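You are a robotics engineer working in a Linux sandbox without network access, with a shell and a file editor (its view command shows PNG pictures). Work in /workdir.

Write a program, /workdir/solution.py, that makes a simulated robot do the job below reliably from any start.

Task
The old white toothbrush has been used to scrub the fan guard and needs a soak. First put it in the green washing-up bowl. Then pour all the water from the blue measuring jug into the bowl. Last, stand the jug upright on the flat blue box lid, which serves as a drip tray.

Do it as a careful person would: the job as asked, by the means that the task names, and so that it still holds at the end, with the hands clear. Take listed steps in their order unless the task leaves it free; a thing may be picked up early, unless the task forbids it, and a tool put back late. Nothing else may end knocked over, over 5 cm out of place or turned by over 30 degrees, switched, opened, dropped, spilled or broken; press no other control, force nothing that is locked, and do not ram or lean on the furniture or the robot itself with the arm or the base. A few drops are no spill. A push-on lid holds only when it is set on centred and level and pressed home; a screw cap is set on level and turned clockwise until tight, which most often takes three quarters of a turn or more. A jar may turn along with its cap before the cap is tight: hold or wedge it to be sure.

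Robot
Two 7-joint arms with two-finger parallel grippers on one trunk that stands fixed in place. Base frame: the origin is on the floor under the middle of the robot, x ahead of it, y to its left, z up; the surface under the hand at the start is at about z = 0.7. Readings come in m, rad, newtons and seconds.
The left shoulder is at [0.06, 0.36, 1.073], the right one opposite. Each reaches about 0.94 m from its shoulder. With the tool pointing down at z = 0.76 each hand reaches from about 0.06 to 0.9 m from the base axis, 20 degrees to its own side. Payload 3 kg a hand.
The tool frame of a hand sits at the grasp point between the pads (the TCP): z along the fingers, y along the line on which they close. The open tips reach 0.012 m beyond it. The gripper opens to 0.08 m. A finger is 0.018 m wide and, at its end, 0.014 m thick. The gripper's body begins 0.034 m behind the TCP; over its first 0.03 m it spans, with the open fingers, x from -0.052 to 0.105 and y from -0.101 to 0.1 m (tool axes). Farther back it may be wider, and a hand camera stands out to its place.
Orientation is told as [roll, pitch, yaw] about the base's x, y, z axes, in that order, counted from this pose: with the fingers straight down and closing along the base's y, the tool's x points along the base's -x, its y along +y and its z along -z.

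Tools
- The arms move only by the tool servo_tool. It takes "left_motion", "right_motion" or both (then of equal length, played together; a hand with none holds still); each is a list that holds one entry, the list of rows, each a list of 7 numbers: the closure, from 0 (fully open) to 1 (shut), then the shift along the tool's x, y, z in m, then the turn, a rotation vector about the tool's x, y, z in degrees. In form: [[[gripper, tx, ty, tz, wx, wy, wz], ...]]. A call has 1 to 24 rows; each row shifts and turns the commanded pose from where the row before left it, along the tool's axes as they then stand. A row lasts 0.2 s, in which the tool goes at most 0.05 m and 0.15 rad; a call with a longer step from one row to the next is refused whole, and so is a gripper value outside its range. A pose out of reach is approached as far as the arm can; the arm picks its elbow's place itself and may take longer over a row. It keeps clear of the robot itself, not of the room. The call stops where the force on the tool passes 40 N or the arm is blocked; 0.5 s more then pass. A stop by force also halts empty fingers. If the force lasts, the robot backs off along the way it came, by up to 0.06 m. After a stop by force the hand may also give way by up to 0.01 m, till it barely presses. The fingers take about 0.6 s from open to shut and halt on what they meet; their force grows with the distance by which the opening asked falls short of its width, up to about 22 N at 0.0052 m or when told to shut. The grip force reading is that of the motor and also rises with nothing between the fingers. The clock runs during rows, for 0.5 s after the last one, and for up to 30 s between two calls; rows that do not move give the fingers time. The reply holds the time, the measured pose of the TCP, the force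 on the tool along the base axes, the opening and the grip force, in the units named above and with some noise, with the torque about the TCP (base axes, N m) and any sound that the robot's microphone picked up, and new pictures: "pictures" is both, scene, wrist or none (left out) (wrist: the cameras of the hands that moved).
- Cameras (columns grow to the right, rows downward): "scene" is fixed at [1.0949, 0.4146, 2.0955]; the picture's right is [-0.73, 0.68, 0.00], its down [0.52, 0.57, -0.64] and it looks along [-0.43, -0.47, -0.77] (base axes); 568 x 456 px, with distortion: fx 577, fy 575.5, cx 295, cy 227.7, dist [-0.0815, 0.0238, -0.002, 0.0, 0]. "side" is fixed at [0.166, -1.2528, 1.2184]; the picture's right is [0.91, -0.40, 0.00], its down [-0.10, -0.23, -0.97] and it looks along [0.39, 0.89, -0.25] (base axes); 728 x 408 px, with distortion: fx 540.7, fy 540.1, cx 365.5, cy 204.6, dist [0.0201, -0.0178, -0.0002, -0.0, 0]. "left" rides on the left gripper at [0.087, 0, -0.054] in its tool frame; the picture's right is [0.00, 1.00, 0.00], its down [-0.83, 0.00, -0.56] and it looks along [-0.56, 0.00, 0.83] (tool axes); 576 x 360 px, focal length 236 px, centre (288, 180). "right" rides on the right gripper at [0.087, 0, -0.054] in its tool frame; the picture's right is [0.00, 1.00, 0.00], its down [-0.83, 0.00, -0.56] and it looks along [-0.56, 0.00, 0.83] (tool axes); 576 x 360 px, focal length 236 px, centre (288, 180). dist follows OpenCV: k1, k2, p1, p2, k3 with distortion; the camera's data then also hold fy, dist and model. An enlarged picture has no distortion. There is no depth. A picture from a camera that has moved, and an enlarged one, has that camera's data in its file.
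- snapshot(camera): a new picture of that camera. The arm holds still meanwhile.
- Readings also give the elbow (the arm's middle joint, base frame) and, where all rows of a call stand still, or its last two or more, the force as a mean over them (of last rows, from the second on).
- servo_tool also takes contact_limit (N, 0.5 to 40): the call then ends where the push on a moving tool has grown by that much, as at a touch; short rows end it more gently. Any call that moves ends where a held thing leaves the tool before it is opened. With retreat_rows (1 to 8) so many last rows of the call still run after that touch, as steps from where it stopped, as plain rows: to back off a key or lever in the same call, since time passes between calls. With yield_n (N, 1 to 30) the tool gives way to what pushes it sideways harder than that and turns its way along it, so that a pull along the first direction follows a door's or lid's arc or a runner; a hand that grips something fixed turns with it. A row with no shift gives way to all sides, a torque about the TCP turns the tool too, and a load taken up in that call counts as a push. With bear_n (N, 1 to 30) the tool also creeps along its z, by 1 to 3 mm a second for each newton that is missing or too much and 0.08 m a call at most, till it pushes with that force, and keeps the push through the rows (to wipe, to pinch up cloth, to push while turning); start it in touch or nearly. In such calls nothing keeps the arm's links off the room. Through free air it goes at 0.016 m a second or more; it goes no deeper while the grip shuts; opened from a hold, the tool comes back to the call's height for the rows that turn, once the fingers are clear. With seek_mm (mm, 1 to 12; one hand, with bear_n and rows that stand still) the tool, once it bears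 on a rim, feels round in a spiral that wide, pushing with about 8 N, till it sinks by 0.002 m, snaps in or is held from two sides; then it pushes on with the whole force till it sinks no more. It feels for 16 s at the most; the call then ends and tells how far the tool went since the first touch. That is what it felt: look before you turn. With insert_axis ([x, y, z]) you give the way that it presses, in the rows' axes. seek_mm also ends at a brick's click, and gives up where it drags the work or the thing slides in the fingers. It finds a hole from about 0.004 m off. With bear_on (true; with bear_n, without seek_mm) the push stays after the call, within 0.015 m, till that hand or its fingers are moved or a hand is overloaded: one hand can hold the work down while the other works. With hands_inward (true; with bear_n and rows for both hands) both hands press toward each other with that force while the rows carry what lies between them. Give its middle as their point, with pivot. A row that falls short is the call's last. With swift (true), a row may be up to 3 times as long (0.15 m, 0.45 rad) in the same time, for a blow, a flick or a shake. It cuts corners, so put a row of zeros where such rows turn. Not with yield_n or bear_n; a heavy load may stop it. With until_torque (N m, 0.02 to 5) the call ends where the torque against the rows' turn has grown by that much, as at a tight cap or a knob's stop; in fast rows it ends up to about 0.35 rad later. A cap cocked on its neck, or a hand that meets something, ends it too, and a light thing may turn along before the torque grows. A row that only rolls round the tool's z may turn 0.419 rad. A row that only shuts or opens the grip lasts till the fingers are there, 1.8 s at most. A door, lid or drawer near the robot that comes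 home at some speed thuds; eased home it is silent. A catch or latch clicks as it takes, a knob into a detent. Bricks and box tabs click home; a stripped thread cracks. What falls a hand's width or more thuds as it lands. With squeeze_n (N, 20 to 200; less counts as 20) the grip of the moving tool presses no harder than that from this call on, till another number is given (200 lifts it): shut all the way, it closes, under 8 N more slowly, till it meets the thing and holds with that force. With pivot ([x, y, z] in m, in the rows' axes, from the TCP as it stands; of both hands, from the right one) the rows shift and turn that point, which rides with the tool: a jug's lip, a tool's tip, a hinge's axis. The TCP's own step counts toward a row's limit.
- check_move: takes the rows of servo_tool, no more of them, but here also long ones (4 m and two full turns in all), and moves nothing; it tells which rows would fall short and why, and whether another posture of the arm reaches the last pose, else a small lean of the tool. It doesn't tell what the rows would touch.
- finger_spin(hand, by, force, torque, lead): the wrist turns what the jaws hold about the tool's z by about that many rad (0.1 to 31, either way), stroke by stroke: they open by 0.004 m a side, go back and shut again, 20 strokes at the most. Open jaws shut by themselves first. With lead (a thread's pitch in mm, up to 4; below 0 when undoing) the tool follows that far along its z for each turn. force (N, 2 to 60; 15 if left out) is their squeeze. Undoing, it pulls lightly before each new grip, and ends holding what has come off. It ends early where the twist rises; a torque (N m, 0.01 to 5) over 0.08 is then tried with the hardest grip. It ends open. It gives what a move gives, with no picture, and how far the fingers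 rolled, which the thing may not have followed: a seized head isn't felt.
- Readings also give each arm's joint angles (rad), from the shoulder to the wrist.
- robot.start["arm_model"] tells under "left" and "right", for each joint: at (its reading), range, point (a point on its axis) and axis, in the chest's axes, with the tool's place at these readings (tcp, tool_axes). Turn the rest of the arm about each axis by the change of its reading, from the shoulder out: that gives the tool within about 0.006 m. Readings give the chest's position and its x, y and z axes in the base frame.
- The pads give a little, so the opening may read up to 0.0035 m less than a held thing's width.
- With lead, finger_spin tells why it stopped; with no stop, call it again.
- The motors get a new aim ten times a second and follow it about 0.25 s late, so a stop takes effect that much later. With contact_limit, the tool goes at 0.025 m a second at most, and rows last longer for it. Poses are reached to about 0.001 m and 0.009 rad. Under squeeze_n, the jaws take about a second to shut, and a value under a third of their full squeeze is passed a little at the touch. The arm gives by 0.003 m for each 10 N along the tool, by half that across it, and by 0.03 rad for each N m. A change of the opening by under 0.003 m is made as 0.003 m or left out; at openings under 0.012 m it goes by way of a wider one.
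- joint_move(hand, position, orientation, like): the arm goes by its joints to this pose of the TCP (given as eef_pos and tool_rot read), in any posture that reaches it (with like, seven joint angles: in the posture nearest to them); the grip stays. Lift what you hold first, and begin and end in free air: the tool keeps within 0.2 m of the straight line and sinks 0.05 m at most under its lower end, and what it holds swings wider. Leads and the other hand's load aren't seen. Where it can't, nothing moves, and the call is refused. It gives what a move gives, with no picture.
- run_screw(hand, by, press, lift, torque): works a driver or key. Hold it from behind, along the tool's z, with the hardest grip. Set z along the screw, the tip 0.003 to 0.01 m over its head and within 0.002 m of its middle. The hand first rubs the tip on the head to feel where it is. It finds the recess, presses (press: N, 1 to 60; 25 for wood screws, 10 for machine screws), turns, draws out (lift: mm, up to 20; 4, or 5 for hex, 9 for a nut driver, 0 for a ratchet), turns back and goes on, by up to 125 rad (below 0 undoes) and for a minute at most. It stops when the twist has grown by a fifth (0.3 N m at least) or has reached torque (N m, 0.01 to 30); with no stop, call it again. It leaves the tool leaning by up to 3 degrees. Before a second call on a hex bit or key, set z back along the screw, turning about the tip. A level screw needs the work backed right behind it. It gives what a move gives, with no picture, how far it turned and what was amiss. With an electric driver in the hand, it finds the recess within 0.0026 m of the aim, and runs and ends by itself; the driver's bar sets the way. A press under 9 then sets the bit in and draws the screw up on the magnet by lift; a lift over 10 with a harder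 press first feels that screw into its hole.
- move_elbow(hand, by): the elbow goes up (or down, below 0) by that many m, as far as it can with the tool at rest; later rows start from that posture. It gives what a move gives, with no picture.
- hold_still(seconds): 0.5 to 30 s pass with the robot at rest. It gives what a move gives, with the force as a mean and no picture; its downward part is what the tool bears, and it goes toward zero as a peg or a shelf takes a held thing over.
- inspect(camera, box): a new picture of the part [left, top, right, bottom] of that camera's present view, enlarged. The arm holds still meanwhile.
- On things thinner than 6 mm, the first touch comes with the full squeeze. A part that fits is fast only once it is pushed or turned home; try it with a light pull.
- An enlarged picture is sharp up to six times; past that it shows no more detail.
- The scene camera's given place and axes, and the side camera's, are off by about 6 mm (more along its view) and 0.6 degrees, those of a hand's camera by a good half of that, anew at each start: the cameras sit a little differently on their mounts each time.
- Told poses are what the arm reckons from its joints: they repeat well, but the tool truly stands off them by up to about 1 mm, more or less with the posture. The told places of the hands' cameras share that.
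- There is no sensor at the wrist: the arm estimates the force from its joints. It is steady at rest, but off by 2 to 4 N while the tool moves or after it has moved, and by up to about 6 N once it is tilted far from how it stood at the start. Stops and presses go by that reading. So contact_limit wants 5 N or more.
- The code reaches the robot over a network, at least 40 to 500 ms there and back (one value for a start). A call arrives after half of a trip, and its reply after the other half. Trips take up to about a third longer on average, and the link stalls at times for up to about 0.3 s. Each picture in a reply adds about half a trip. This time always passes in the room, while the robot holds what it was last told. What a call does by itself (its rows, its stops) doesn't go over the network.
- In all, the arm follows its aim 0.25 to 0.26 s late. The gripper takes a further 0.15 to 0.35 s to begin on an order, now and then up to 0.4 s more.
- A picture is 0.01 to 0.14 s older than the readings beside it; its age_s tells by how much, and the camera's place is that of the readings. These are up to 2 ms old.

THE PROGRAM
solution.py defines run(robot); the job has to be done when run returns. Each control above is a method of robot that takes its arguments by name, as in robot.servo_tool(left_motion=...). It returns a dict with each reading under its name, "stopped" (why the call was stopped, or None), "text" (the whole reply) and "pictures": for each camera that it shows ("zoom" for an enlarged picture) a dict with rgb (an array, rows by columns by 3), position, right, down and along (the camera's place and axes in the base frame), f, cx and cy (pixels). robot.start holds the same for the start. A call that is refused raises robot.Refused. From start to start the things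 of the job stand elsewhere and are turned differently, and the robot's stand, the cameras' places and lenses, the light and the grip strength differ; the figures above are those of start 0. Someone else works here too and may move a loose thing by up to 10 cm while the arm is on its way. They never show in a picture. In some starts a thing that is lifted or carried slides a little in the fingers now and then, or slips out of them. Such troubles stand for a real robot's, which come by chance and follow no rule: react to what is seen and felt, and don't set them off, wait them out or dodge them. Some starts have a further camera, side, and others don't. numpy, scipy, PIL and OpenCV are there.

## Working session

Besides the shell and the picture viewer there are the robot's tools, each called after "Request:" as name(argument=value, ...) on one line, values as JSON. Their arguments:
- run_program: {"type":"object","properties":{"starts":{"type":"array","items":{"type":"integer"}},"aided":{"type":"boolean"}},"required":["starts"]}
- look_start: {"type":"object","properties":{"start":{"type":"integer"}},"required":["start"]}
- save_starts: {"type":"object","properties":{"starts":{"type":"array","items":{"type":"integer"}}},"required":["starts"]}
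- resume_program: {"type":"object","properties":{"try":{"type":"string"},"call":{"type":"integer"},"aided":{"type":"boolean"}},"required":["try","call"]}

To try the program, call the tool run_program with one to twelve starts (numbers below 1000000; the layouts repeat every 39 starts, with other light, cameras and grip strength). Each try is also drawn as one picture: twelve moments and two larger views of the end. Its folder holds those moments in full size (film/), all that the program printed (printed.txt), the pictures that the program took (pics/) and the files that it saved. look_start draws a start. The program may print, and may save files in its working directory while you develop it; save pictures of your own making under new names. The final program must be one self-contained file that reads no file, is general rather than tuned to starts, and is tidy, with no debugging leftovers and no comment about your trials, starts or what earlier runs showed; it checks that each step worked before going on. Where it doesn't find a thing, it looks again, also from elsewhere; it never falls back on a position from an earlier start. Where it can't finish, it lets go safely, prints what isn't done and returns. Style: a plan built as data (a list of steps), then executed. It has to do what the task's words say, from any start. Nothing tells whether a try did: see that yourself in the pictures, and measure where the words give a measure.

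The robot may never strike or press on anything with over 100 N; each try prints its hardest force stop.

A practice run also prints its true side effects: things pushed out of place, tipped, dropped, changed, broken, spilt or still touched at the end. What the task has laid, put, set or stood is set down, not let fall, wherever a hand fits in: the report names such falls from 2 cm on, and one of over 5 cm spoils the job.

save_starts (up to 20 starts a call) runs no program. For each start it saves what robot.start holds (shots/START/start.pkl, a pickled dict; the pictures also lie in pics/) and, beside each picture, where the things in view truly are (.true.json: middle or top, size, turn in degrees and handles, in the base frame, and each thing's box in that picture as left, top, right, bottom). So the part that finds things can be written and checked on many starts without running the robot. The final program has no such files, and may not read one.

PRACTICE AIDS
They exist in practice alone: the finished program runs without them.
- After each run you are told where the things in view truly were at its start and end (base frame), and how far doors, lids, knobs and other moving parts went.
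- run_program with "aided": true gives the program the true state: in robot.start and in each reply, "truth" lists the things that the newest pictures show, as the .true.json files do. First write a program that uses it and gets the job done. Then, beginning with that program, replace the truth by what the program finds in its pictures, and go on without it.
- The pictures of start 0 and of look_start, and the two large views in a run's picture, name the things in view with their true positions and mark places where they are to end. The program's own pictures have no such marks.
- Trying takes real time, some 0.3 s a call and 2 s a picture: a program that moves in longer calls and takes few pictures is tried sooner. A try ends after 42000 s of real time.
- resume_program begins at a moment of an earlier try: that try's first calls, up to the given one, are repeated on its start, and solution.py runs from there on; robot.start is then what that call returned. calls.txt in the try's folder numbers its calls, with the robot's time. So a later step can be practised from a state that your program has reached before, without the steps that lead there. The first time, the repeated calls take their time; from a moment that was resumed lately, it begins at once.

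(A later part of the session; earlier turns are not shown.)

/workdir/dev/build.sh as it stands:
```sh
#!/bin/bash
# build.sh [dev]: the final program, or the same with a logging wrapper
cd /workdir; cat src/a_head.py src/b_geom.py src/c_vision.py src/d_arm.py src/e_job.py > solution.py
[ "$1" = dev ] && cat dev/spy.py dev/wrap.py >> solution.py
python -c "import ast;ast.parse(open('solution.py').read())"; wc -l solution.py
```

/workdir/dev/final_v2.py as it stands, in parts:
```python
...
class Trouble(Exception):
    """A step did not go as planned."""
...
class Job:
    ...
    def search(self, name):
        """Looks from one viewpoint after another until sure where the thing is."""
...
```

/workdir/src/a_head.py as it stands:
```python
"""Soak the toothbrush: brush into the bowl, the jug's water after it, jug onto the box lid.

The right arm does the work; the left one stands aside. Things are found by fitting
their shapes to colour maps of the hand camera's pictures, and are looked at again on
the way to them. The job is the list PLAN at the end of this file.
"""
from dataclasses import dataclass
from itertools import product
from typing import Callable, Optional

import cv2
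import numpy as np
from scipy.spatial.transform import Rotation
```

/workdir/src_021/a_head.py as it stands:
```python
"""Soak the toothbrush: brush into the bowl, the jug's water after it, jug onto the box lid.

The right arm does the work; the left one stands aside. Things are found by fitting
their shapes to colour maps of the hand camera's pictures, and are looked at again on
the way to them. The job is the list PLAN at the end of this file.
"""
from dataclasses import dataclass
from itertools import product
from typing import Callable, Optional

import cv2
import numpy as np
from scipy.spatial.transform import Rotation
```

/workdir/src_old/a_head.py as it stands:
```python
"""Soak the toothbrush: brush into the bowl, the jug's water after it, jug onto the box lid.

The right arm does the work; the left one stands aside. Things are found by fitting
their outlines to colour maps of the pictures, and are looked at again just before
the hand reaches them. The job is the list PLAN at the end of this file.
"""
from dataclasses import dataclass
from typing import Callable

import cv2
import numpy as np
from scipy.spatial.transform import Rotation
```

View /workdir/runs/039_start143/film.png

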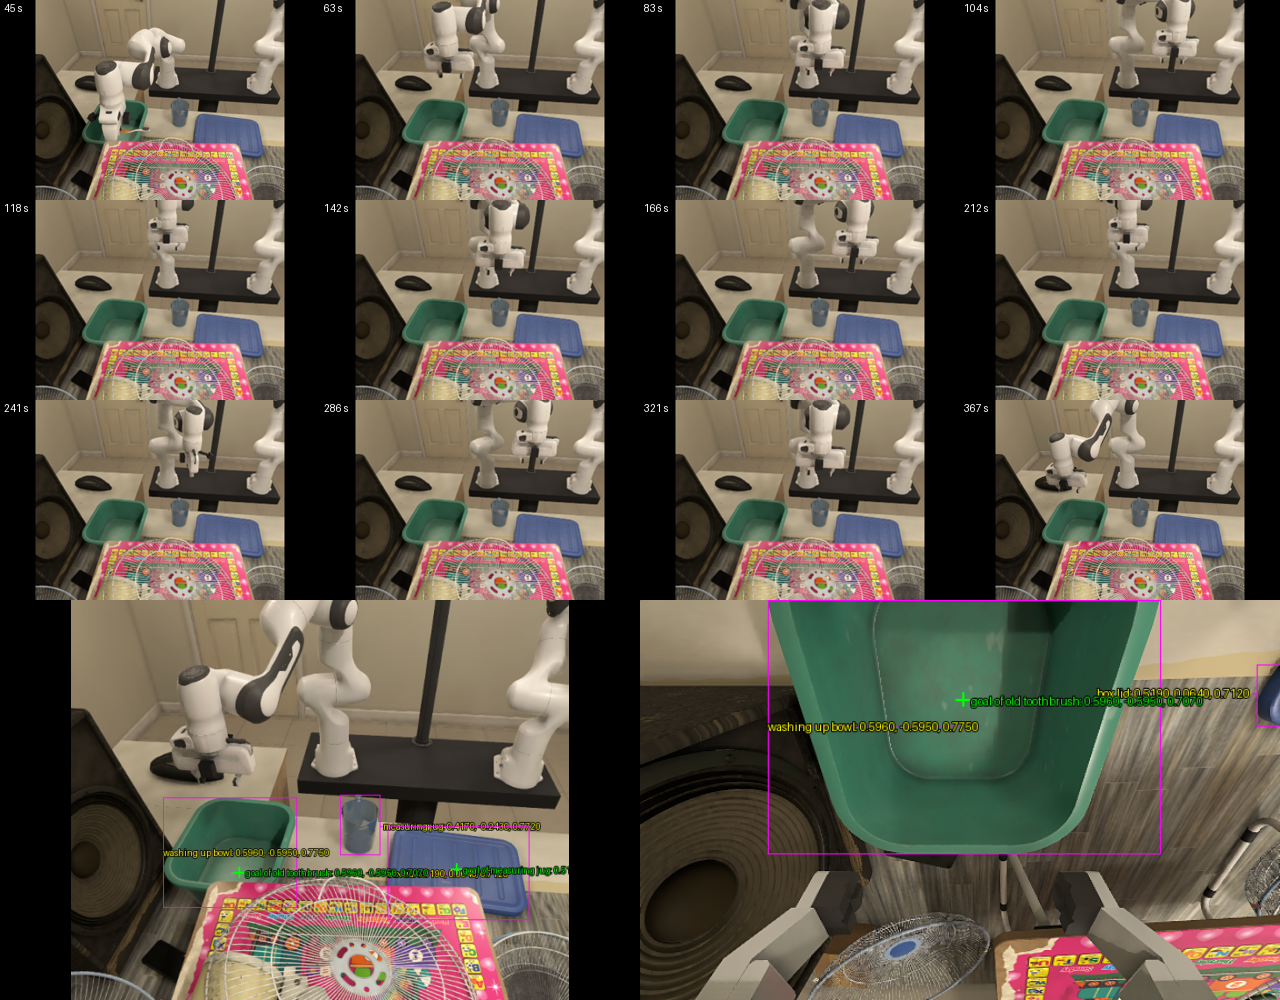

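```bash
cd /workdir && sed -n 20,34p runs/039_start143/calls.txt; cat > solution.py <<'EOF'
def run(robot):
    s = robot.start
    print(s['right_eef_pos'], s['right_opening'], s['right_grip_force'], s['stopped'])
    r = robot.hold_still(seconds=2)
    print(r['right_eef_pos'], r['right_opening'], r['right_grip_force'], r['stopped'])
EOF
```

```text
20 46.4 s hold_still
21 49.1 s servo_tool
22 50.7 s servo_tool
23 52.3 s servo_tool
24 56.1 s servo_tool
25 56.4 s snapshot
26 58.7 s servo_tool
27 59.0 s snapshot
28 62.6 s servo_tool
29 63.0 s snapshot
30 65.2 s servo_tool
31 66.8 s servo_tool
32 67.1 s snapshot
33 74.8 s servo_tool
34 75.1 s snapshot
```

Request:
resume_program(try="028_start143", call=22)

```text
start 143: the program ran to its end; ended at 54 s after 1 calls; force stops 0; side effects: toothbrush was dropped, not set down; old toothbrush was let fall 34 cm into its place; picture: runs/040_start143/film.png
truly, at the start (base frame, m): old toothbrush middle [0.848, -0.442, 0.963], turned -85.0 degrees; washing up bowl middle [0.596, -0.595, 0.775], turned -2.0 degrees; measuring jug middle [0.417, -0.243, 0.772], turned -173.0 degrees; box lid middle [0.519, 0.064, 0.712], turned 85.0 degrees
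truly, at the end (base frame, m): old toothbrush middle [0.883, -0.436, 0.706], turned -136.0 degrees; washing up bowl middle [0.596, -0.595, 0.775], turned -2.0 degrees; measuring jug middle [0.417, -0.243, 0.772], turned -173.0 degrees; box lid middle [0.519, 0.064, 0.712], turned 85.0 degrees; motor shaft middle [1.002, -0.403, 1.02], turned to 0.0 degrees (shut 0.0, open 360.0); right leg of the lap table middle [1.018, -0.496, 0.766], turned to -0.0 degrees (shut 0.0, open 97.0); folding lap table middle [1.0, -0.25, 0.932], turned -86.0 degrees; black phone middle [0.912, -0.69, 0.704], turned -110.0 degrees; fourth rim clip of the large front guard middle [1.042, -0.635, 0.788], turned to 70.0 degrees (shut 0.0, open 70.0)
truly, parts that move: motor shaft turns from 0 (shut) to 360 (open) degrees: 0 at the start, 0 to 0 on the way, 0 at the end; right leg of the lap table turns from 0 (shut) to 97 (open) degrees: -0 at the start, -0 to -0 on the way, -0 at the end; fourth rim clip of the large front guard turns from 0 (shut) to 70 (open) degrees: 70 at the start, 70 to 70 on the way, 70 at the end
[0.6955, -0.544, 1.0591] 0.0 24.4 None
[0.6955, -0.544, 1.0591] 0.0 25.0 None
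```

```bash
cd /workdir && cp dev/final_v2.py solution.py && cat >> solution.py <<'EOF'

def choose_brush_grasp(job):
    raise Trouble("forced by the test")
EOF
```

```text
(no output)
```

Request:
resume_program(try="035_start124", call=28)

```text
start 124: the program ran to its end; ended at 359 s after 107 calls; force stops 0; side effects: none; picture: runs/041_start124/film.png
truly, at the start (base frame, m): old toothbrush middle [0.848, -0.491, 0.963], turned -85.0 degrees; washing up bowl middle [0.52, -0.68, 0.775], turned -90.0 degrees; measuring jug middle [0.404, -0.395, 0.772], turned -12.0 degrees; box lid middle [0.473, 0.074, 0.712], turned 79.0 degrees
truly, at the end (base frame, m): old toothbrush middle [0.511, -0.642, 0.718], turned -122.0 degrees; washing up bowl middle [0.52, -0.68, 0.775], turned -90.0 degrees; measuring jug middle [0.462, 0.084, 0.792], turned 156.0 degrees; box lid middle [0.473, 0.074, 0.712], turned 79.0 degrees
truly, parts that move: motor shaft turns from 0 (shut) to 360 (open) degrees: 0 at the start, 0 to 0 on the way, 0 at the end; fifth rim clip of the small front guard turns from 0 (shut) to 70 (open) degrees: 70 at the start, 70 to 70 on the way, 70 at the end; fourth rim clip of the small front guard turns from 0 (shut) to 70 (open) degrees: 70 at the start, 70 to 70 on the way, 70 at the end
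Setback while trying to pick up the toothbrush: forced by the test
Setback while trying to pick up the toothbrush: forced by the test
Setback while trying to pick up the toothbrush: forced by the test
Setback while trying to pick up the toothbrush: forced by the test
Setback while trying to pick up the toothbrush: forced by the test
Could not pick up the toothbrush again to set it down, but it lies where it belongs and is left there.
Done: the toothbrush soaks in the bowl and the jug stands on the lid.
```

```bash
cd /workdir && dev/build.sh && cmp solution.py dev/final_v2.py && echo same && grep -c "forced by the test" solution.py; tail -5 solution.py; ls runs | tail -5; python - <<'EOF'
import os,re
used=sorted({int(re.search(r'start(\d+)',d).group(1)) for d in os.listdir('runs')})
print(used)
print(sorted({u%39 for u in used}))
EOF
```

```text
835 solution.py
same
0
    try:
        let_go(job)
    except (Trouble, robot.Refused) as trouble:
        print(f"Could not put the load down, so the hand keeps hold of it: {trouble}")
    print("Not done: " + "; ".join(step.name for step in todo) + ".")
037_start124
038_start124
039_start143
040_start143
041_start124
[0, 1, 2, 3, 4, 5, 6, 7, 8, 9, 10, 11, 12, 13, 14, 15, 16, 20, 21, 22, 28, 56, 57, 58, 62, 63, 64, 65, 66, 68, 69, 70, 71, 72, 73, 74, 75, 76, 77, 117, 121, 124, 127, 131, 135, 140, 143, 146, 149, 151, 154]
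[0, 1, 2, 3, 4, 5, 6, 7, 8, 9, 10, 11, 12, 13, 14, 15, 16, 17, 18, 19, 20, 21, 22, 23, 24, 25, 26, 27, 28, 29, 30, 31, 32, 33, 34, 35, 36, 37, 38]
```

Request:
run_program(starts=[200,201,202,203,204,205,206,207,208,209,210,211])

```text
start 200: the program ran to its end; ended at 171 s after 60 calls; force stops 0; side effects: none; picture: runs/042_start200/film.png
truly, at the start (base frame, m): old toothbrush middle [0.748, -0.391, 0.963], turned -85.0 degrees; washing up bowl middle [0.42, -0.58, 0.775], turned -90.0 degrees; measuring jug middle [0.453, -0.296, 0.772], turned -160.0 degrees; box lid middle [0.393, 0.088, 0.712], turned -64.0 degrees
truly, at the end (base frame, m): old toothbrush middle [0.447, -0.551, 0.719], turned -29.0 degrees; washing up bowl middle [0.42, -0.58, 0.775], turned -90.0 degrees; measuring jug middle [0.385, 0.078, 0.792], turned -136.0 degrees; box lid middle [0.393, 0.088, 0.712], turned -64.0 degrees
truly, parts that move: motor shaft turns from 0 (shut) to 360 (open) degrees: 0 at the start, 0 to 0 on the way, -0 at the end; right leg of the lap table turns from 0 (shut) to 97 (open) degrees: -0 at the start, -0 to -0 on the way, -0 at the end; fifth rim clip of the small front guard turns from 0 (shut) to 70 (open) degrees: 70 at the start, 70 to 70 on the way, 70 at the end
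Done: the toothbrush soaks in the bowl and the jug stands on the lid.

start 201: the program ran to its end; ended at 185 s after 66 calls; force stops 0; side effects: none; picture: runs/042_start201/film.png
truly, at the start (base frame, m): old toothbrush middle [0.748, -0.392, 0.963], turned -85.0 degrees; washing up bowl middle [0.405, -0.557, 0.775], turned 176.0 degrees; measuring jug middle [0.604, -0.241, 0.772], turned -164.0 degrees; box lid middle [0.429, 0.105, 0.712], turned -92.0 degrees
truly, at the end (base frame, m): old toothbrush middle [0.449, -0.571, 0.718], turned -173.0 degrees; washing up bowl middle [0.405, -0.557, 0.775], turned 176.0 degrees; measuring jug middle [0.417, 0.096, 0.792], turned -138.0 degrees; box lid middle [0.429, 0.105, 0.712], turned -92.0 degrees; fifth rim clip of the small front guard middle [0.706, 0.146, 0.779], turned to 70.0 degrees (shut 0.0, open 70.0)
truly, parts that move: motor shaft turns from 0 (shut) to 360 (open) degrees: 0 at the start, 0 to 0 on the way, -0 at the end; right leg of the lap table turns from 0 (shut) to 97 (open) degrees: -0 at the start, -0 to -0 on the way, -0 at the end; fourth rim clip of the large front guard turns from 0 (shut) to 70 (open) degrees: 70 at the start, 70 to 70 on the way, 70 at the end; fifth rim clip of the small front guard turns from 0 (shut) to 70 (open) degrees: 70 at the start, 70 to 70 on the way, 70 at the end; left leg of the lap table turns from 0 (shut) to 97 (open) degrees: -0 at the start, -0 to -0 on the way, -0 at the end; fourth rim clip of the small front guard turns from 0 (shut) to 70 (open) degrees: 70 at the start, 70 to 70 on the way, 70 at the end
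Done: the toothbrush soaks in the bowl and the jug stands on the lid.

start 202: the program ran to its end; ended at 175 s after 64 calls; force stops 0; side effects: none; picture: runs/042_start202/film.png
truly, at the start (base frame, m): old toothbrush middle [0.848, -0.491, 0.963], turned -85.0 degrees; washing up bowl middle [0.52, -0.68, 0.775], turned -90.0 degrees; measuring jug middle [0.404, -0.395, 0.772], turned -12.0 degrees; box lid middle [0.473, 0.074, 0.712], turned 79.0 degrees
truly, at the end (base frame, m): old toothbrush middle [0.511, -0.64, 0.719], turned -111.0 degrees; washing up bowl middle [0.52, -0.68, 0.775], turned -90.0 degrees; measuring jug middle [0.466, 0.072, 0.792], turned 156.0 degrees; box lid middle [0.473, 0.074, 0.712], turned 79.0 degrees
truly, parts that move: motor shaft turns from 0 (shut) to 360 (open) degrees: 0 at the start, 0 to 0 on the way, 0 at the end; right leg of the lap table turns from 0 (shut) to 97 (open) degrees: -0 at the start, -0 to -0 on the way, -0 at the end; fifth rim clip of the small front guard turns from 0 (shut) to 70 (open) degrees: 70 at the start, 70 to 70 on the way, 70 at the end; fourth rim clip of the small front guard turns from 0 (shut) to 70 (open) degrees: 70 at the start, 70 to 70 on the way, 70 at the end
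Done: the toothbrush soaks in the bowl and the jug stands on the lid.

start 203: the program ran to its end; ended at 182 s after 62 calls; force stops 0; side effects: none; picture: runs/042_start203/film.png
truly, at the start (base frame, m): old toothbrush middle [0.798, -0.391, 0.963], turned -85.0 degrees; washing up bowl middle [0.462, -0.53, 0.775], turned 87.0 degrees; measuring jug middle [0.438, -0.217, 0.772], turned 57.0 degrees; box lid middle [0.439, 0.178, 0.712], turned 115.0 degrees
truly, at the end (base frame, m): old toothbrush middle [0.451, -0.496, 0.719], turned -129.0 degrees; washing up bowl middle [0.462, -0.53, 0.775], turned 87.0 degrees; measuring jug middle [0.422, 0.19, 0.792], turned 159.0 degrees; box lid middle [0.439, 0.178, 0.712], turned 115.0 degrees
truly, parts that move: motor shaft turns from 0 (shut) to 360 (open) degrees: 0 at the start, 0 to 0 on the way, 0 at the end; right leg of the lap table turns from 0 (shut) to 97 (open) degrees: -0 at the start, -0 to -0 on the way, -0 at the end; fifth rim clip of the small front guard turns from 0 (shut) to 70 (open) degrees: 70 at the start, 70 to 70 on the way, 70 at the end; fourth rim clip of the small front guard turns from 0 (shut) to 70 (open) degrees: 70 at the start, 70 to 70 on the way, 70 at the end
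Done: the toothbrush soaks in the bowl and the jug stands on the lid.

start 204: the program ran to its end; ended at 192 s after 65 calls; force stops 0; side effects: none; picture: runs/042_start204/film.png
truly, at the start (base frame, m): old toothbrush middle [0.848, -0.491, 0.963], turned -85.0 degrees; washing up bowl middle [0.52, -0.68, 0.775], turned -90.0 degrees; measuring jug middle [0.624, -0.353, 0.772], turned -175.0 degrees; box lid middle [0.481, -0.03, 0.712], turned 95.0 degrees
truly, at the end (base frame, m): old toothbrush middle [0.527, -0.639, 0.719], turned -42.0 degrees; washing up bowl middle [0.52, -0.68, 0.775], turned -90.0 degrees; measuring jug middle [0.474, -0.036, 0.792], turned -139.0 degrees; box lid middle [0.481, -0.03, 0.712], turned 95.0 degrees
truly, parts that move: motor shaft turns from 0 (shut) to 360 (open) degrees: 0 at the start, 0 to 0 on the way, 0 at the end; right leg of the lap table turns from 0 (shut) to 97 (open) degrees: -0 at the start, -0 to -0 on the way, -0 at the end; fifth rim clip of the small front guard turns from 0 (shut) to 70 (open) degrees: 70 at the start, 70 to 70 on the way, 70 at the end
Done: the toothbrush soaks in the bowl and the jug stands on the lid.

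start 205: the program ran to its end; ended at 184 s after 62 calls; force stops 0; side effects: none; picture: runs/042_start205/film.png
truly, at the start (base frame, m): old toothbrush middle [0.748, -0.442, 0.963], turned -85.0 degrees; washing up bowl middle [0.42, -0.63, 0.775], turned -90.0 degrees; measuring jug middle [0.528, -0.314, 0.772], turned 98.0 degrees; box lid middle [0.437, 0.042, 0.712], turned 103.0 degrees
truly, at the end (base frame, m): old toothbrush middle [0.413, -0.61, 0.719], turned -100.0 degrees; washing up bowl middle [0.42, -0.63, 0.775], turned -90.0 degrees; measuring jug middle [0.426, 0.051, 0.792], turned 161.0 degrees; box lid middle [0.437, 0.042, 0.712], turned 103.0 degrees; fifth rim clip of the small front guard middle [0.706, 0.096, 0.779], turned to 70.0 degrees (shut 0.0, open 70.0)
truly, parts that move: motor shaft turns from 0 (shut) to 360 (open) degrees: 0 at the start, 0 to 0 on the way, 0 at the end; right leg of the lap table turns from 0 (shut) to 97 (open) degrees: -0 at the start, -0 to -0 on the way, -0 at the end; fourth rim clip of the large front guard turns from 0 (shut) to 70 (open) degrees: 70 at the start, 70 to 70 on the way, 70 at the end; fifth rim clip of the small front guard turns from 0 (shut) to 70 (open) degrees: 70 at the start, 70 to 70 on the way, 70 at the end; fourth rim clip of the small front guard turns from 0 (shut) to 70 (open) degrees: 70 at the start, 70 to 70 on the way, 70 at the end
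Done: the toothbrush soaks in the bowl and the jug stands on the lid.

start 206: the program ran to its end; ended at 172 s after 63 calls; force stops 0; side effects: none; picture: runs/042_start206/film.png
truly, at the start (base frame, m): old toothbrush middle [0.748, -0.441, 0.963], turned -85.0 degrees; washing up bowl middle [0.42, -0.63, 0.775], turned -90.0 degrees; measuring jug middle [0.602, -0.312, 0.772], turned 92.0 degrees; box lid middle [0.386, 0.232, 0.712], turned 83.0 degrees
truly, at the end (base frame, m): old toothbrush middle [0.41, -0.592, 0.718], turned -133.0 degrees; washing up bowl middle [0.42, -0.63, 0.775], turned -90.0 degrees; measuring jug middle [0.374, 0.24, 0.792], turned 159.0 degrees; box lid middle [0.386, 0.232, 0.712], turned 83.0 degrees
truly, parts that move: motor shaft turns from 0 (shut) to 360 (open) degrees: 0 at the start, 0 to 0 on the way, 0 at the end; right leg of the lap table turns from 0 (shut) to 97 (open) degrees: -0 at the start, -0 to -0 on the way, -0 at the end; fifth rim clip of the small front guard turns from 0 (shut) to 70 (open) degrees: 70 at the start, 70 to 70 on the way, 70 at the end; left leg of the lap table turns from 0 (shut) to 97 (open) degrees: -0 at the start, -0 to -0 on the way, -0 at the end; fourth rim clip of the small front guard turns from 0 (shut) to 70 (open) degrees: 70 at the start, 70 to 70 on the way, 70 at the end
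Done: the toothbrush soaks in the bowl and the jug stands on the lid.

start 207: the program ran to its end; ended at 173 s after 64 calls; force stops 0; side effects: none; picture: runs/042_start207/film.png
truly, at the start (base frame, m): old toothbrush middle [0.848, -0.442, 0.963], turned -85.0 degrees; washing up bowl middle [0.52, -0.63, 0.775], turned -90.0 degrees; measuring jug middle [0.475, -0.317, 0.772], turned 36.0 degrees; box lid middle [0.548, 0.075, 0.712], turned 81.0 degrees
truly, at the end (base frame, m): old toothbrush middle [0.514, -0.605, 0.719], turned -105.0 degrees; washing up bowl middle [0.52, -0.63, 0.775], turned -90.0 degrees; measuring jug middle [0.538, 0.079, 0.792], turned 156.0 degrees; box lid middle [0.548, 0.075, 0.712], turned 81.0 degrees; fifth rim clip of the small front guard middle [0.806, 0.096, 0.779], turned to 70.0 degrees (shut 0.0, open 70.0)
truly, parts that move: motor shaft turns from 0 (shut) to 360 (open) degrees: 0 at the start, 0 to 0 on the way, 0 at the end; right leg of the lap table turns from 0 (shut) to 97 (open) degrees: -0 at the start, -0 to -0 on the way, -0 at the end; fifth rim clip of the small front guard turns from 0 (shut) to 70 (open) degrees: 70 at the start, 70 to 70 on the way, 70 at the end; fourth rim clip of the small front guard turns from 0 (shut) to 70 (open) degrees: 70 at the start, 70 to 70 on the way, 70 at the end
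Done: the toothbrush soaks in the bowl and the jug stands on the lid.

start 208: the program ran to its end; ended at 200 s after 64 calls; force stops 0; side effects: none; picture: runs/042_start208/film.png
truly, at the start (base frame, m): old toothbrush middle [0.848, -0.391, 0.963], turned -85.0 degrees; washing up bowl middle [0.561, -0.555, 0.775], turned -175.0 degrees; measuring jug middle [0.667, -0.222, 0.772], turned -45.0 degrees; box lid middle [0.563, 0.209, 0.712], turned -87.0 degrees
truly, at the end (base frame, m): old toothbrush middle [0.602, -0.572, 0.719], turned -139.0 degrees; washing up bowl middle [0.561, -0.555, 0.775], turned -175.0 degrees; measuring jug middle [0.563, 0.196, 0.792], turned -76.0 degrees; box lid middle [0.563, 0.209, 0.712], turned -87.0 degrees; fifth rim clip of the small front guard middle [0.805, 0.146, 0.779], turned to 70.0 degrees (shut 0.0, open 70.0); fourth rim clip of the small front guard middle [0.797, 0.377, 0.779], turned to 70.0 degrees (shut 0.0, open 70.0)
truly, parts that move: motor shaft turns from 0 (shut) to 360 (open) degrees: 0 at the start, 0 to 0 on the way, 0 at the end; right leg of the lap table turns from 0 (shut) to 97 (open) degrees: -0 at the start, -0 to -0 on the way, -0 at the end; fifth rim clip of the small front guard turns from 0 (shut) to 70 (open) degrees: 70 at the start, 70 to 70 on the way, 70 at the end; left leg of the lap table turns from 0 (shut) to 97 (open) degrees: -0 at the start, -0 to -0 on the way, -0 at the end; fourth rim clip of the small front guard turns from 0 (shut) to 70 (open) degrees: 70 at the start, 70 to 70 on the way, 70 at the end
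Done: the toothbrush soaks in the bowl and the jug stands on the lid.

start 209: the program ran to its end; ended at 217 s after 72 calls; force stops 0; side effects: spilled 5 ml or g; picture: runs/042_start209/film.png
truly, at the start (base frame, m): old toothbrush middle [0.798, -0.491, 0.963], turned -85.0 degrees; washing up bowl middle [0.47, -0.68, 0.775], turned -90.0 degrees; measuring jug middle [0.435, -0.357, 0.772], turned -100.0 degrees; box lid middle [0.471, 0.003, 0.712], turned 94.0 degrees
truly, at the end (base frame, m): old toothbrush middle [0.465, -0.639, 0.719], turned -109.0 degrees; washing up bowl middle [0.47, -0.68, 0.775], turned -90.0 degrees; measuring jug middle [0.47, -0.009, 0.792], turned -130.0 degrees; box lid middle [0.471, 0.003, 0.712], turned 94.0 degrees; fifth rim clip of the small front guard middle [0.755, 0.046, 0.779], turned to 70.0 degrees (shut 0.0, open 70.0)
truly, parts that move: motor shaft turns from 0 (shut) to 360 (open) degrees: 0 at the start, 0 to 0 on the way, -0 at the end; right leg of the lap table turns from 0 (shut) to 97 (open) degrees: -0 at the start, -0 to -0 on the way, -0 at the end; fifth rim clip of the small front guard turns from 0 (shut) to 70 (open) degrees: 70 at the start, 70 to 70 on the way, 70 at the end; fourth rim clip of the small front guard turns from 0 (shut) to 70 (open) degrees: 70 at the start, 70 to 70 on the way, 70 at the end
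Setback while trying to pick up the jug: stopped in row 6 (right hand): the held thing left the tool; the commanded pose is now the measured one
Done: the toothbrush soaks in the bowl and the jug stands on the lid.

start 210: the program ran to its end; ended at 169 s after 61 calls; force stops 0; side effects: none; picture: runs/042_start210/film.png
truly, at the start (base frame, m): old toothbrush middle [0.798, -0.492, 0.963], turned -85.0 degrees; washing up bowl middle [0.47, -0.68, 0.775], turned -90.0 degrees; measuring jug middle [0.455, -0.383, 0.772], turned -164.0 degrees; box lid middle [0.423, -0.041, 0.712], turned -179.0 degrees
truly, at the end (base frame, m): old toothbrush middle [0.474, -0.645, 0.718], turned -50.0 degrees; washing up bowl middle [0.47, -0.68, 0.775], turned -90.0 degrees; measuring jug middle [0.406, -0.049, 0.792], turned -136.0 degrees; box lid middle [0.423, -0.041, 0.712], turned -179.0 degrees
truly, parts that move: motor shaft turns from 0 (shut) to 360 (open) degrees: 0 at the start, 0 to 0 on the way, -0 at the end; right leg of the lap table turns from 0 (shut) to 97 (open) degrees: -0 at the start, -0 to -0 on the way, -0 at the end; fourth rim clip of the large front guard turns from 0 (shut) to 70 (open) degrees: 70 at the start, 70 to 70 on the way, 70 at the end; fifth rim clip of the small front guard turns from 0 (shut) to 70 (open) degrees: 70 at the start, 70 to 70 on the way, 70 at the end
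Done: the toothbrush soaks in the bowl and the jug stands on the lid.

start 211: the program ran to its end; ended at 201 s after 74 calls; force stops 0; side effects: none; picture: runs/042_start211/film.png
truly, at the start (base frame, m): old toothbrush middle [0.848, -0.492, 0.963], turned -85.0 degrees; washing up bowl middle [0.52, -0.68, 0.775], turned -90.0 degrees; measuring jug middle [0.53, -0.409, 0.772], turned 167.0 degrees; box lid middle [0.484, -0.025, 0.712], turned 119.0 degrees
truly, at the end (base frame, m): old toothbrush middle [0.539, -0.654, 0.719], turned -57.0 degrees; washing up bowl middle [0.52, -0.68, 0.775], turned -90.0 degrees; measuring jug middle [0.475, -0.029, 0.792], turned -134.0 degrees; box lid middle [0.484, -0.025, 0.712], turned 119.0 degrees
truly, parts that move: motor shaft turns from 0 (shut) to 360 (open) degrees: 0 at the start, 0 to 0 on the way, -0 at the end; right leg of the lap table turns from 0 (shut) to 97 (open) degrees: -0 at the start, -0 to -0 on the way, -0 at the end; fourth rim clip of the large front guard turns from 0 (shut) to 70 (open) degrees: 70 at the start, 70 to 70 on the way, 70 at the end; fifth rim clip of the small front guard turns from 0 (shut) to 70 (open) degrees: 70 at the start, 70 to 70 on the way, 70 at the end
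Setback while trying to pick up the jug: stopped in row 13 (right hand): the held thing left the tool; the commanded pose is now the measured one
Done: the toothbrush soaks in the bowl and the jug stands on the lid.
```

View /workdir/runs/042_start209/film.png

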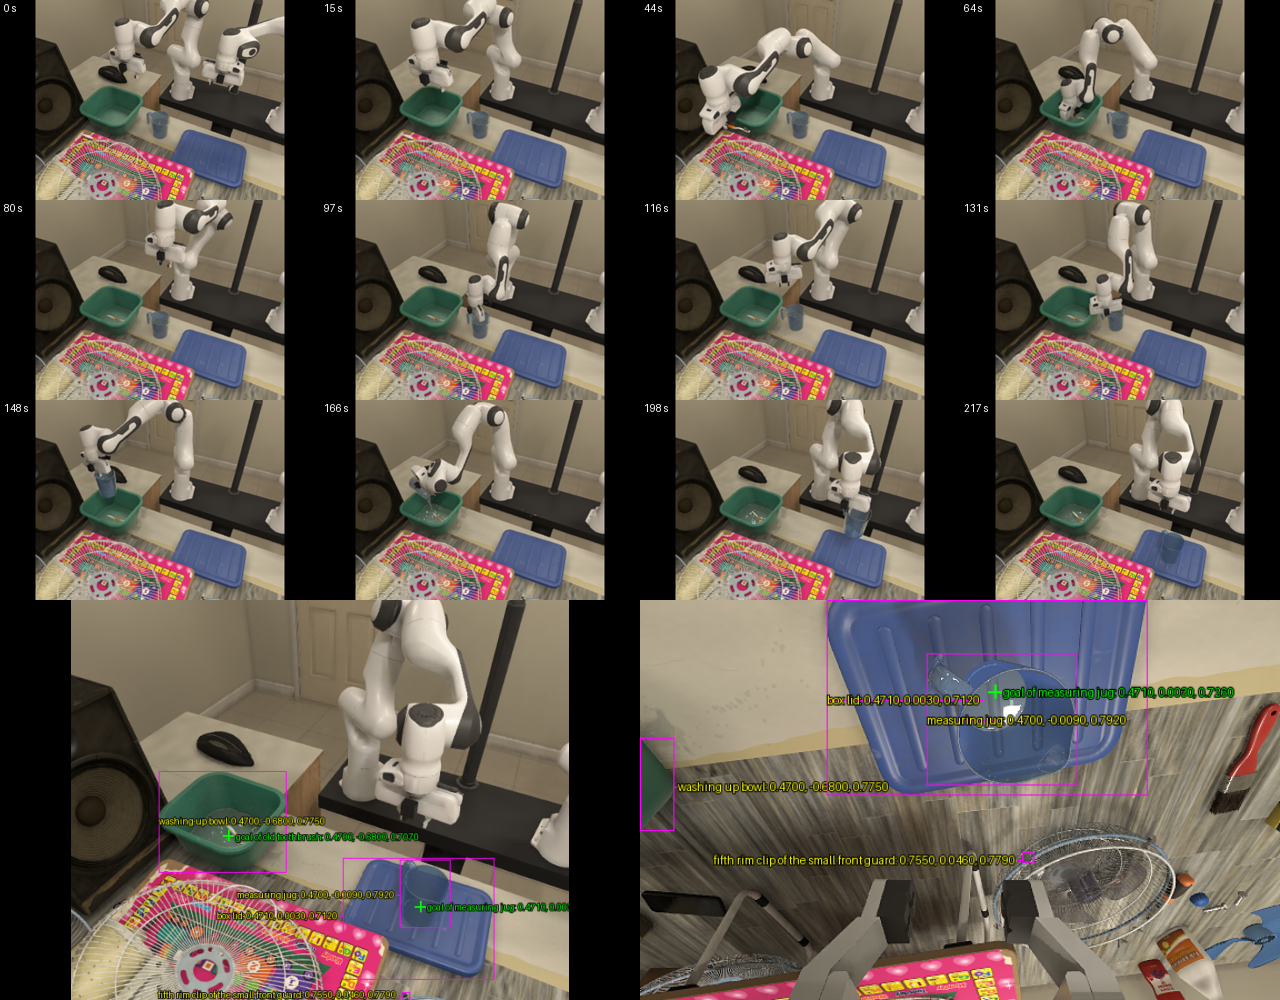

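View /workdir/runs/042_start211/film.png

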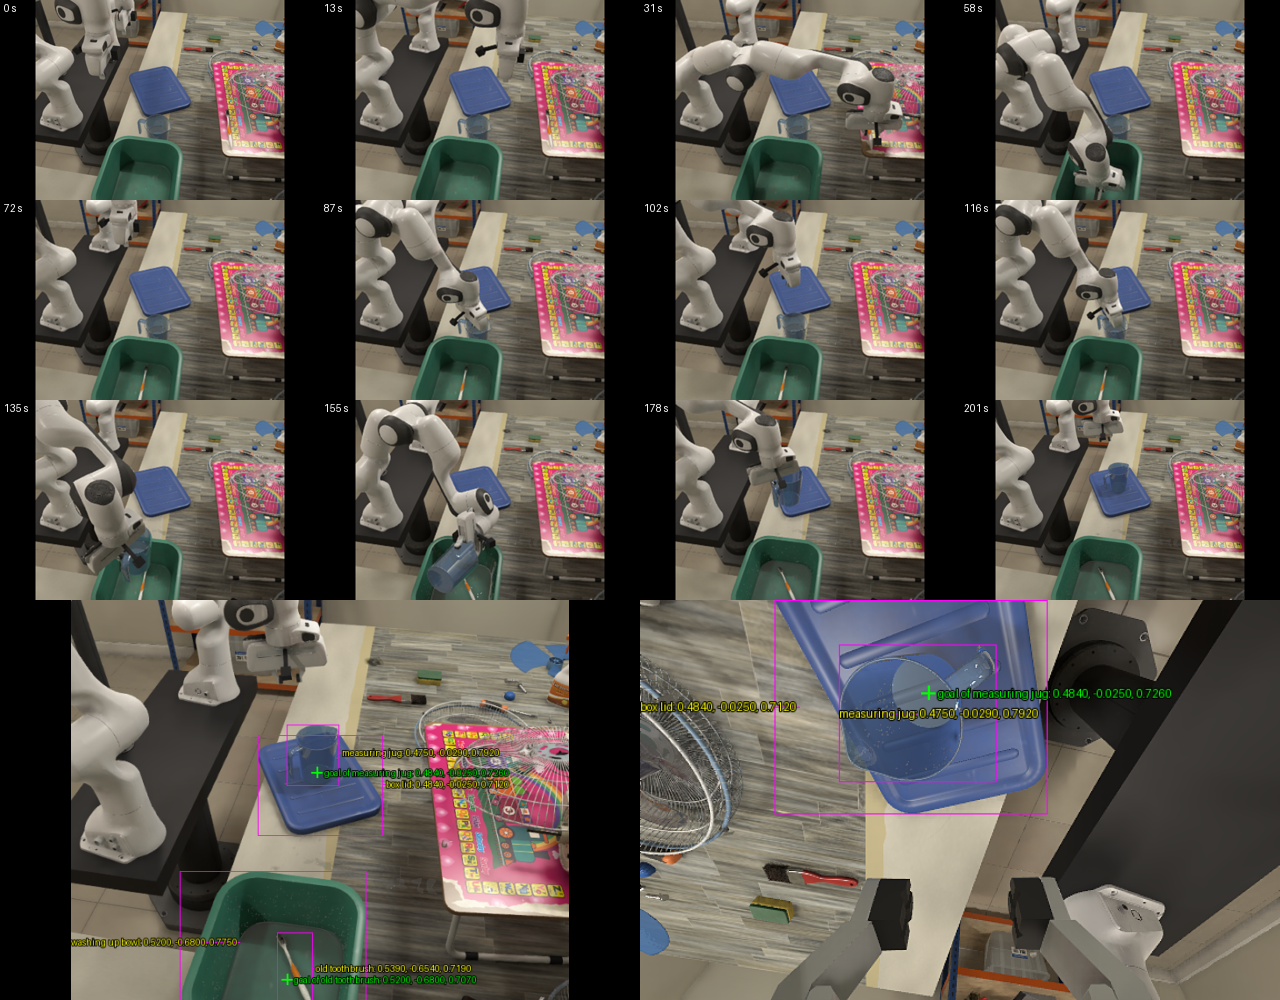

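```bash
cd /workdir && cmp solution.py dev/final_v2.py && echo same; ls runs/042_start209 runs/042_start209/pics | head -60; sed -n 25,50p runs/042_start209/calls.txt; cat dev/mont.py
```

```text
same
runs/042_start209:
calls.txt
film
film.png
pics
printed.txt
solution.py

runs/042_start209/pics:
000_left.json
000_left.png
000_right.json
000_right.png
000_scene.json
000_scene.png
000_side.json
000_side.png
004_right.json
004_right.png
006_right.json
006_right.png
009_right.json
009_right.png
012_right.json
012_right.png
016_right.json
016_right.png
026_right.json
026_right.png
033_right.json
033_right.png
037_right.json
037_right.png
039_right.json
039_right.png
042_right.json
042_right.png
053_right.json
053_right.png
056_right.json
056_right.png
059_right.json
059_right.png
070_right.json
070_right.png
090_right.json
090_right.png
096_right.json
096_right.png
25 72.7 s snapshot
26 75.9 s servo_tool
27 80.0 s servo_tool
28 80.4 s snapshot
29 83.5 s servo_tool
30 83.9 s snapshot
31 90.6 s servo_tool
32 90.9 s snapshot
33 96.7 s servo_tool
34 98.9 s servo_tool
35 103.6 s servo_tool
36 105.7 s servo_tool
37 108.0 s servo_tool
38 109.8 s servo_tool
39 112.5 s servo_tool
40 112.9 s snapshot
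41 116.1 s servo_tool
42 116.5 s snapshot
43 123.1 s servo_tool
44 123.5 s snapshot
45 129.2 s servo_tool
46 131.2 s servo_tool
47 135.8 s servo_tool
48 140.5 s servo_tool
49 141.9 s hold_still
50 143.6 s servo_tool
import sys,cv2,numpy as np
def montage(files,out,cols=3,w=None,labels=None):
    ims=[cv2.imread(f) for f in files]
    H=max(i.shape[0] for i in ims);W=max(i.shape[1] for i in ims)
    rows=(len(ims)+cols-1)//cols
    M=np.zeros((rows*H,cols*W,3),np.uint8)
    for k,i in enumerate(ims):
        r,c=divmod(k,cols); M[r*H:r*H+i.shape[0],c*W:c*W+i.shape[1]]=i
        cv2.putText(M,labels[k] if labels else files[k][-28:],(c*W+3,r*H+14),0,0.5,(0,255,255),1)
    if w: M=cv2.resize(M,(w,int(M.shape[0]*w/M.shape[1])),interpolation=cv2.INTER_AREA)
    cv2.imwrite(out,M)
if __name__=='__main__':
    montage(sys.argv[3:],sys.argv[1],int(sys.argv[2]))
```

```bash
cd /workdir && python - <<'EOF'
import cv2,glob,numpy as np
for name,starts in (('dev/m1.png',(200,201,202,203,204)),('dev/m2.png',(205,206,207,208,210))):
    rows=[]
    for s in starts:
        f=cv2.imread(f'runs/042_start{s}/film.png')
        ends=f[600:1000]
        mid=np.vstack([f[400:600,0:640],f[400:600,640:1280]])
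        r=np.hstack([mid,ends[:,60:580],ends[:,640:]])
        cv2.putText(r,str(s),(650,30),0,1,(0,255,255),2)
        rows.append(r)
    cv2.imwrite(name,np.vstack(rows))
EOF
```

```text
(no output)
```

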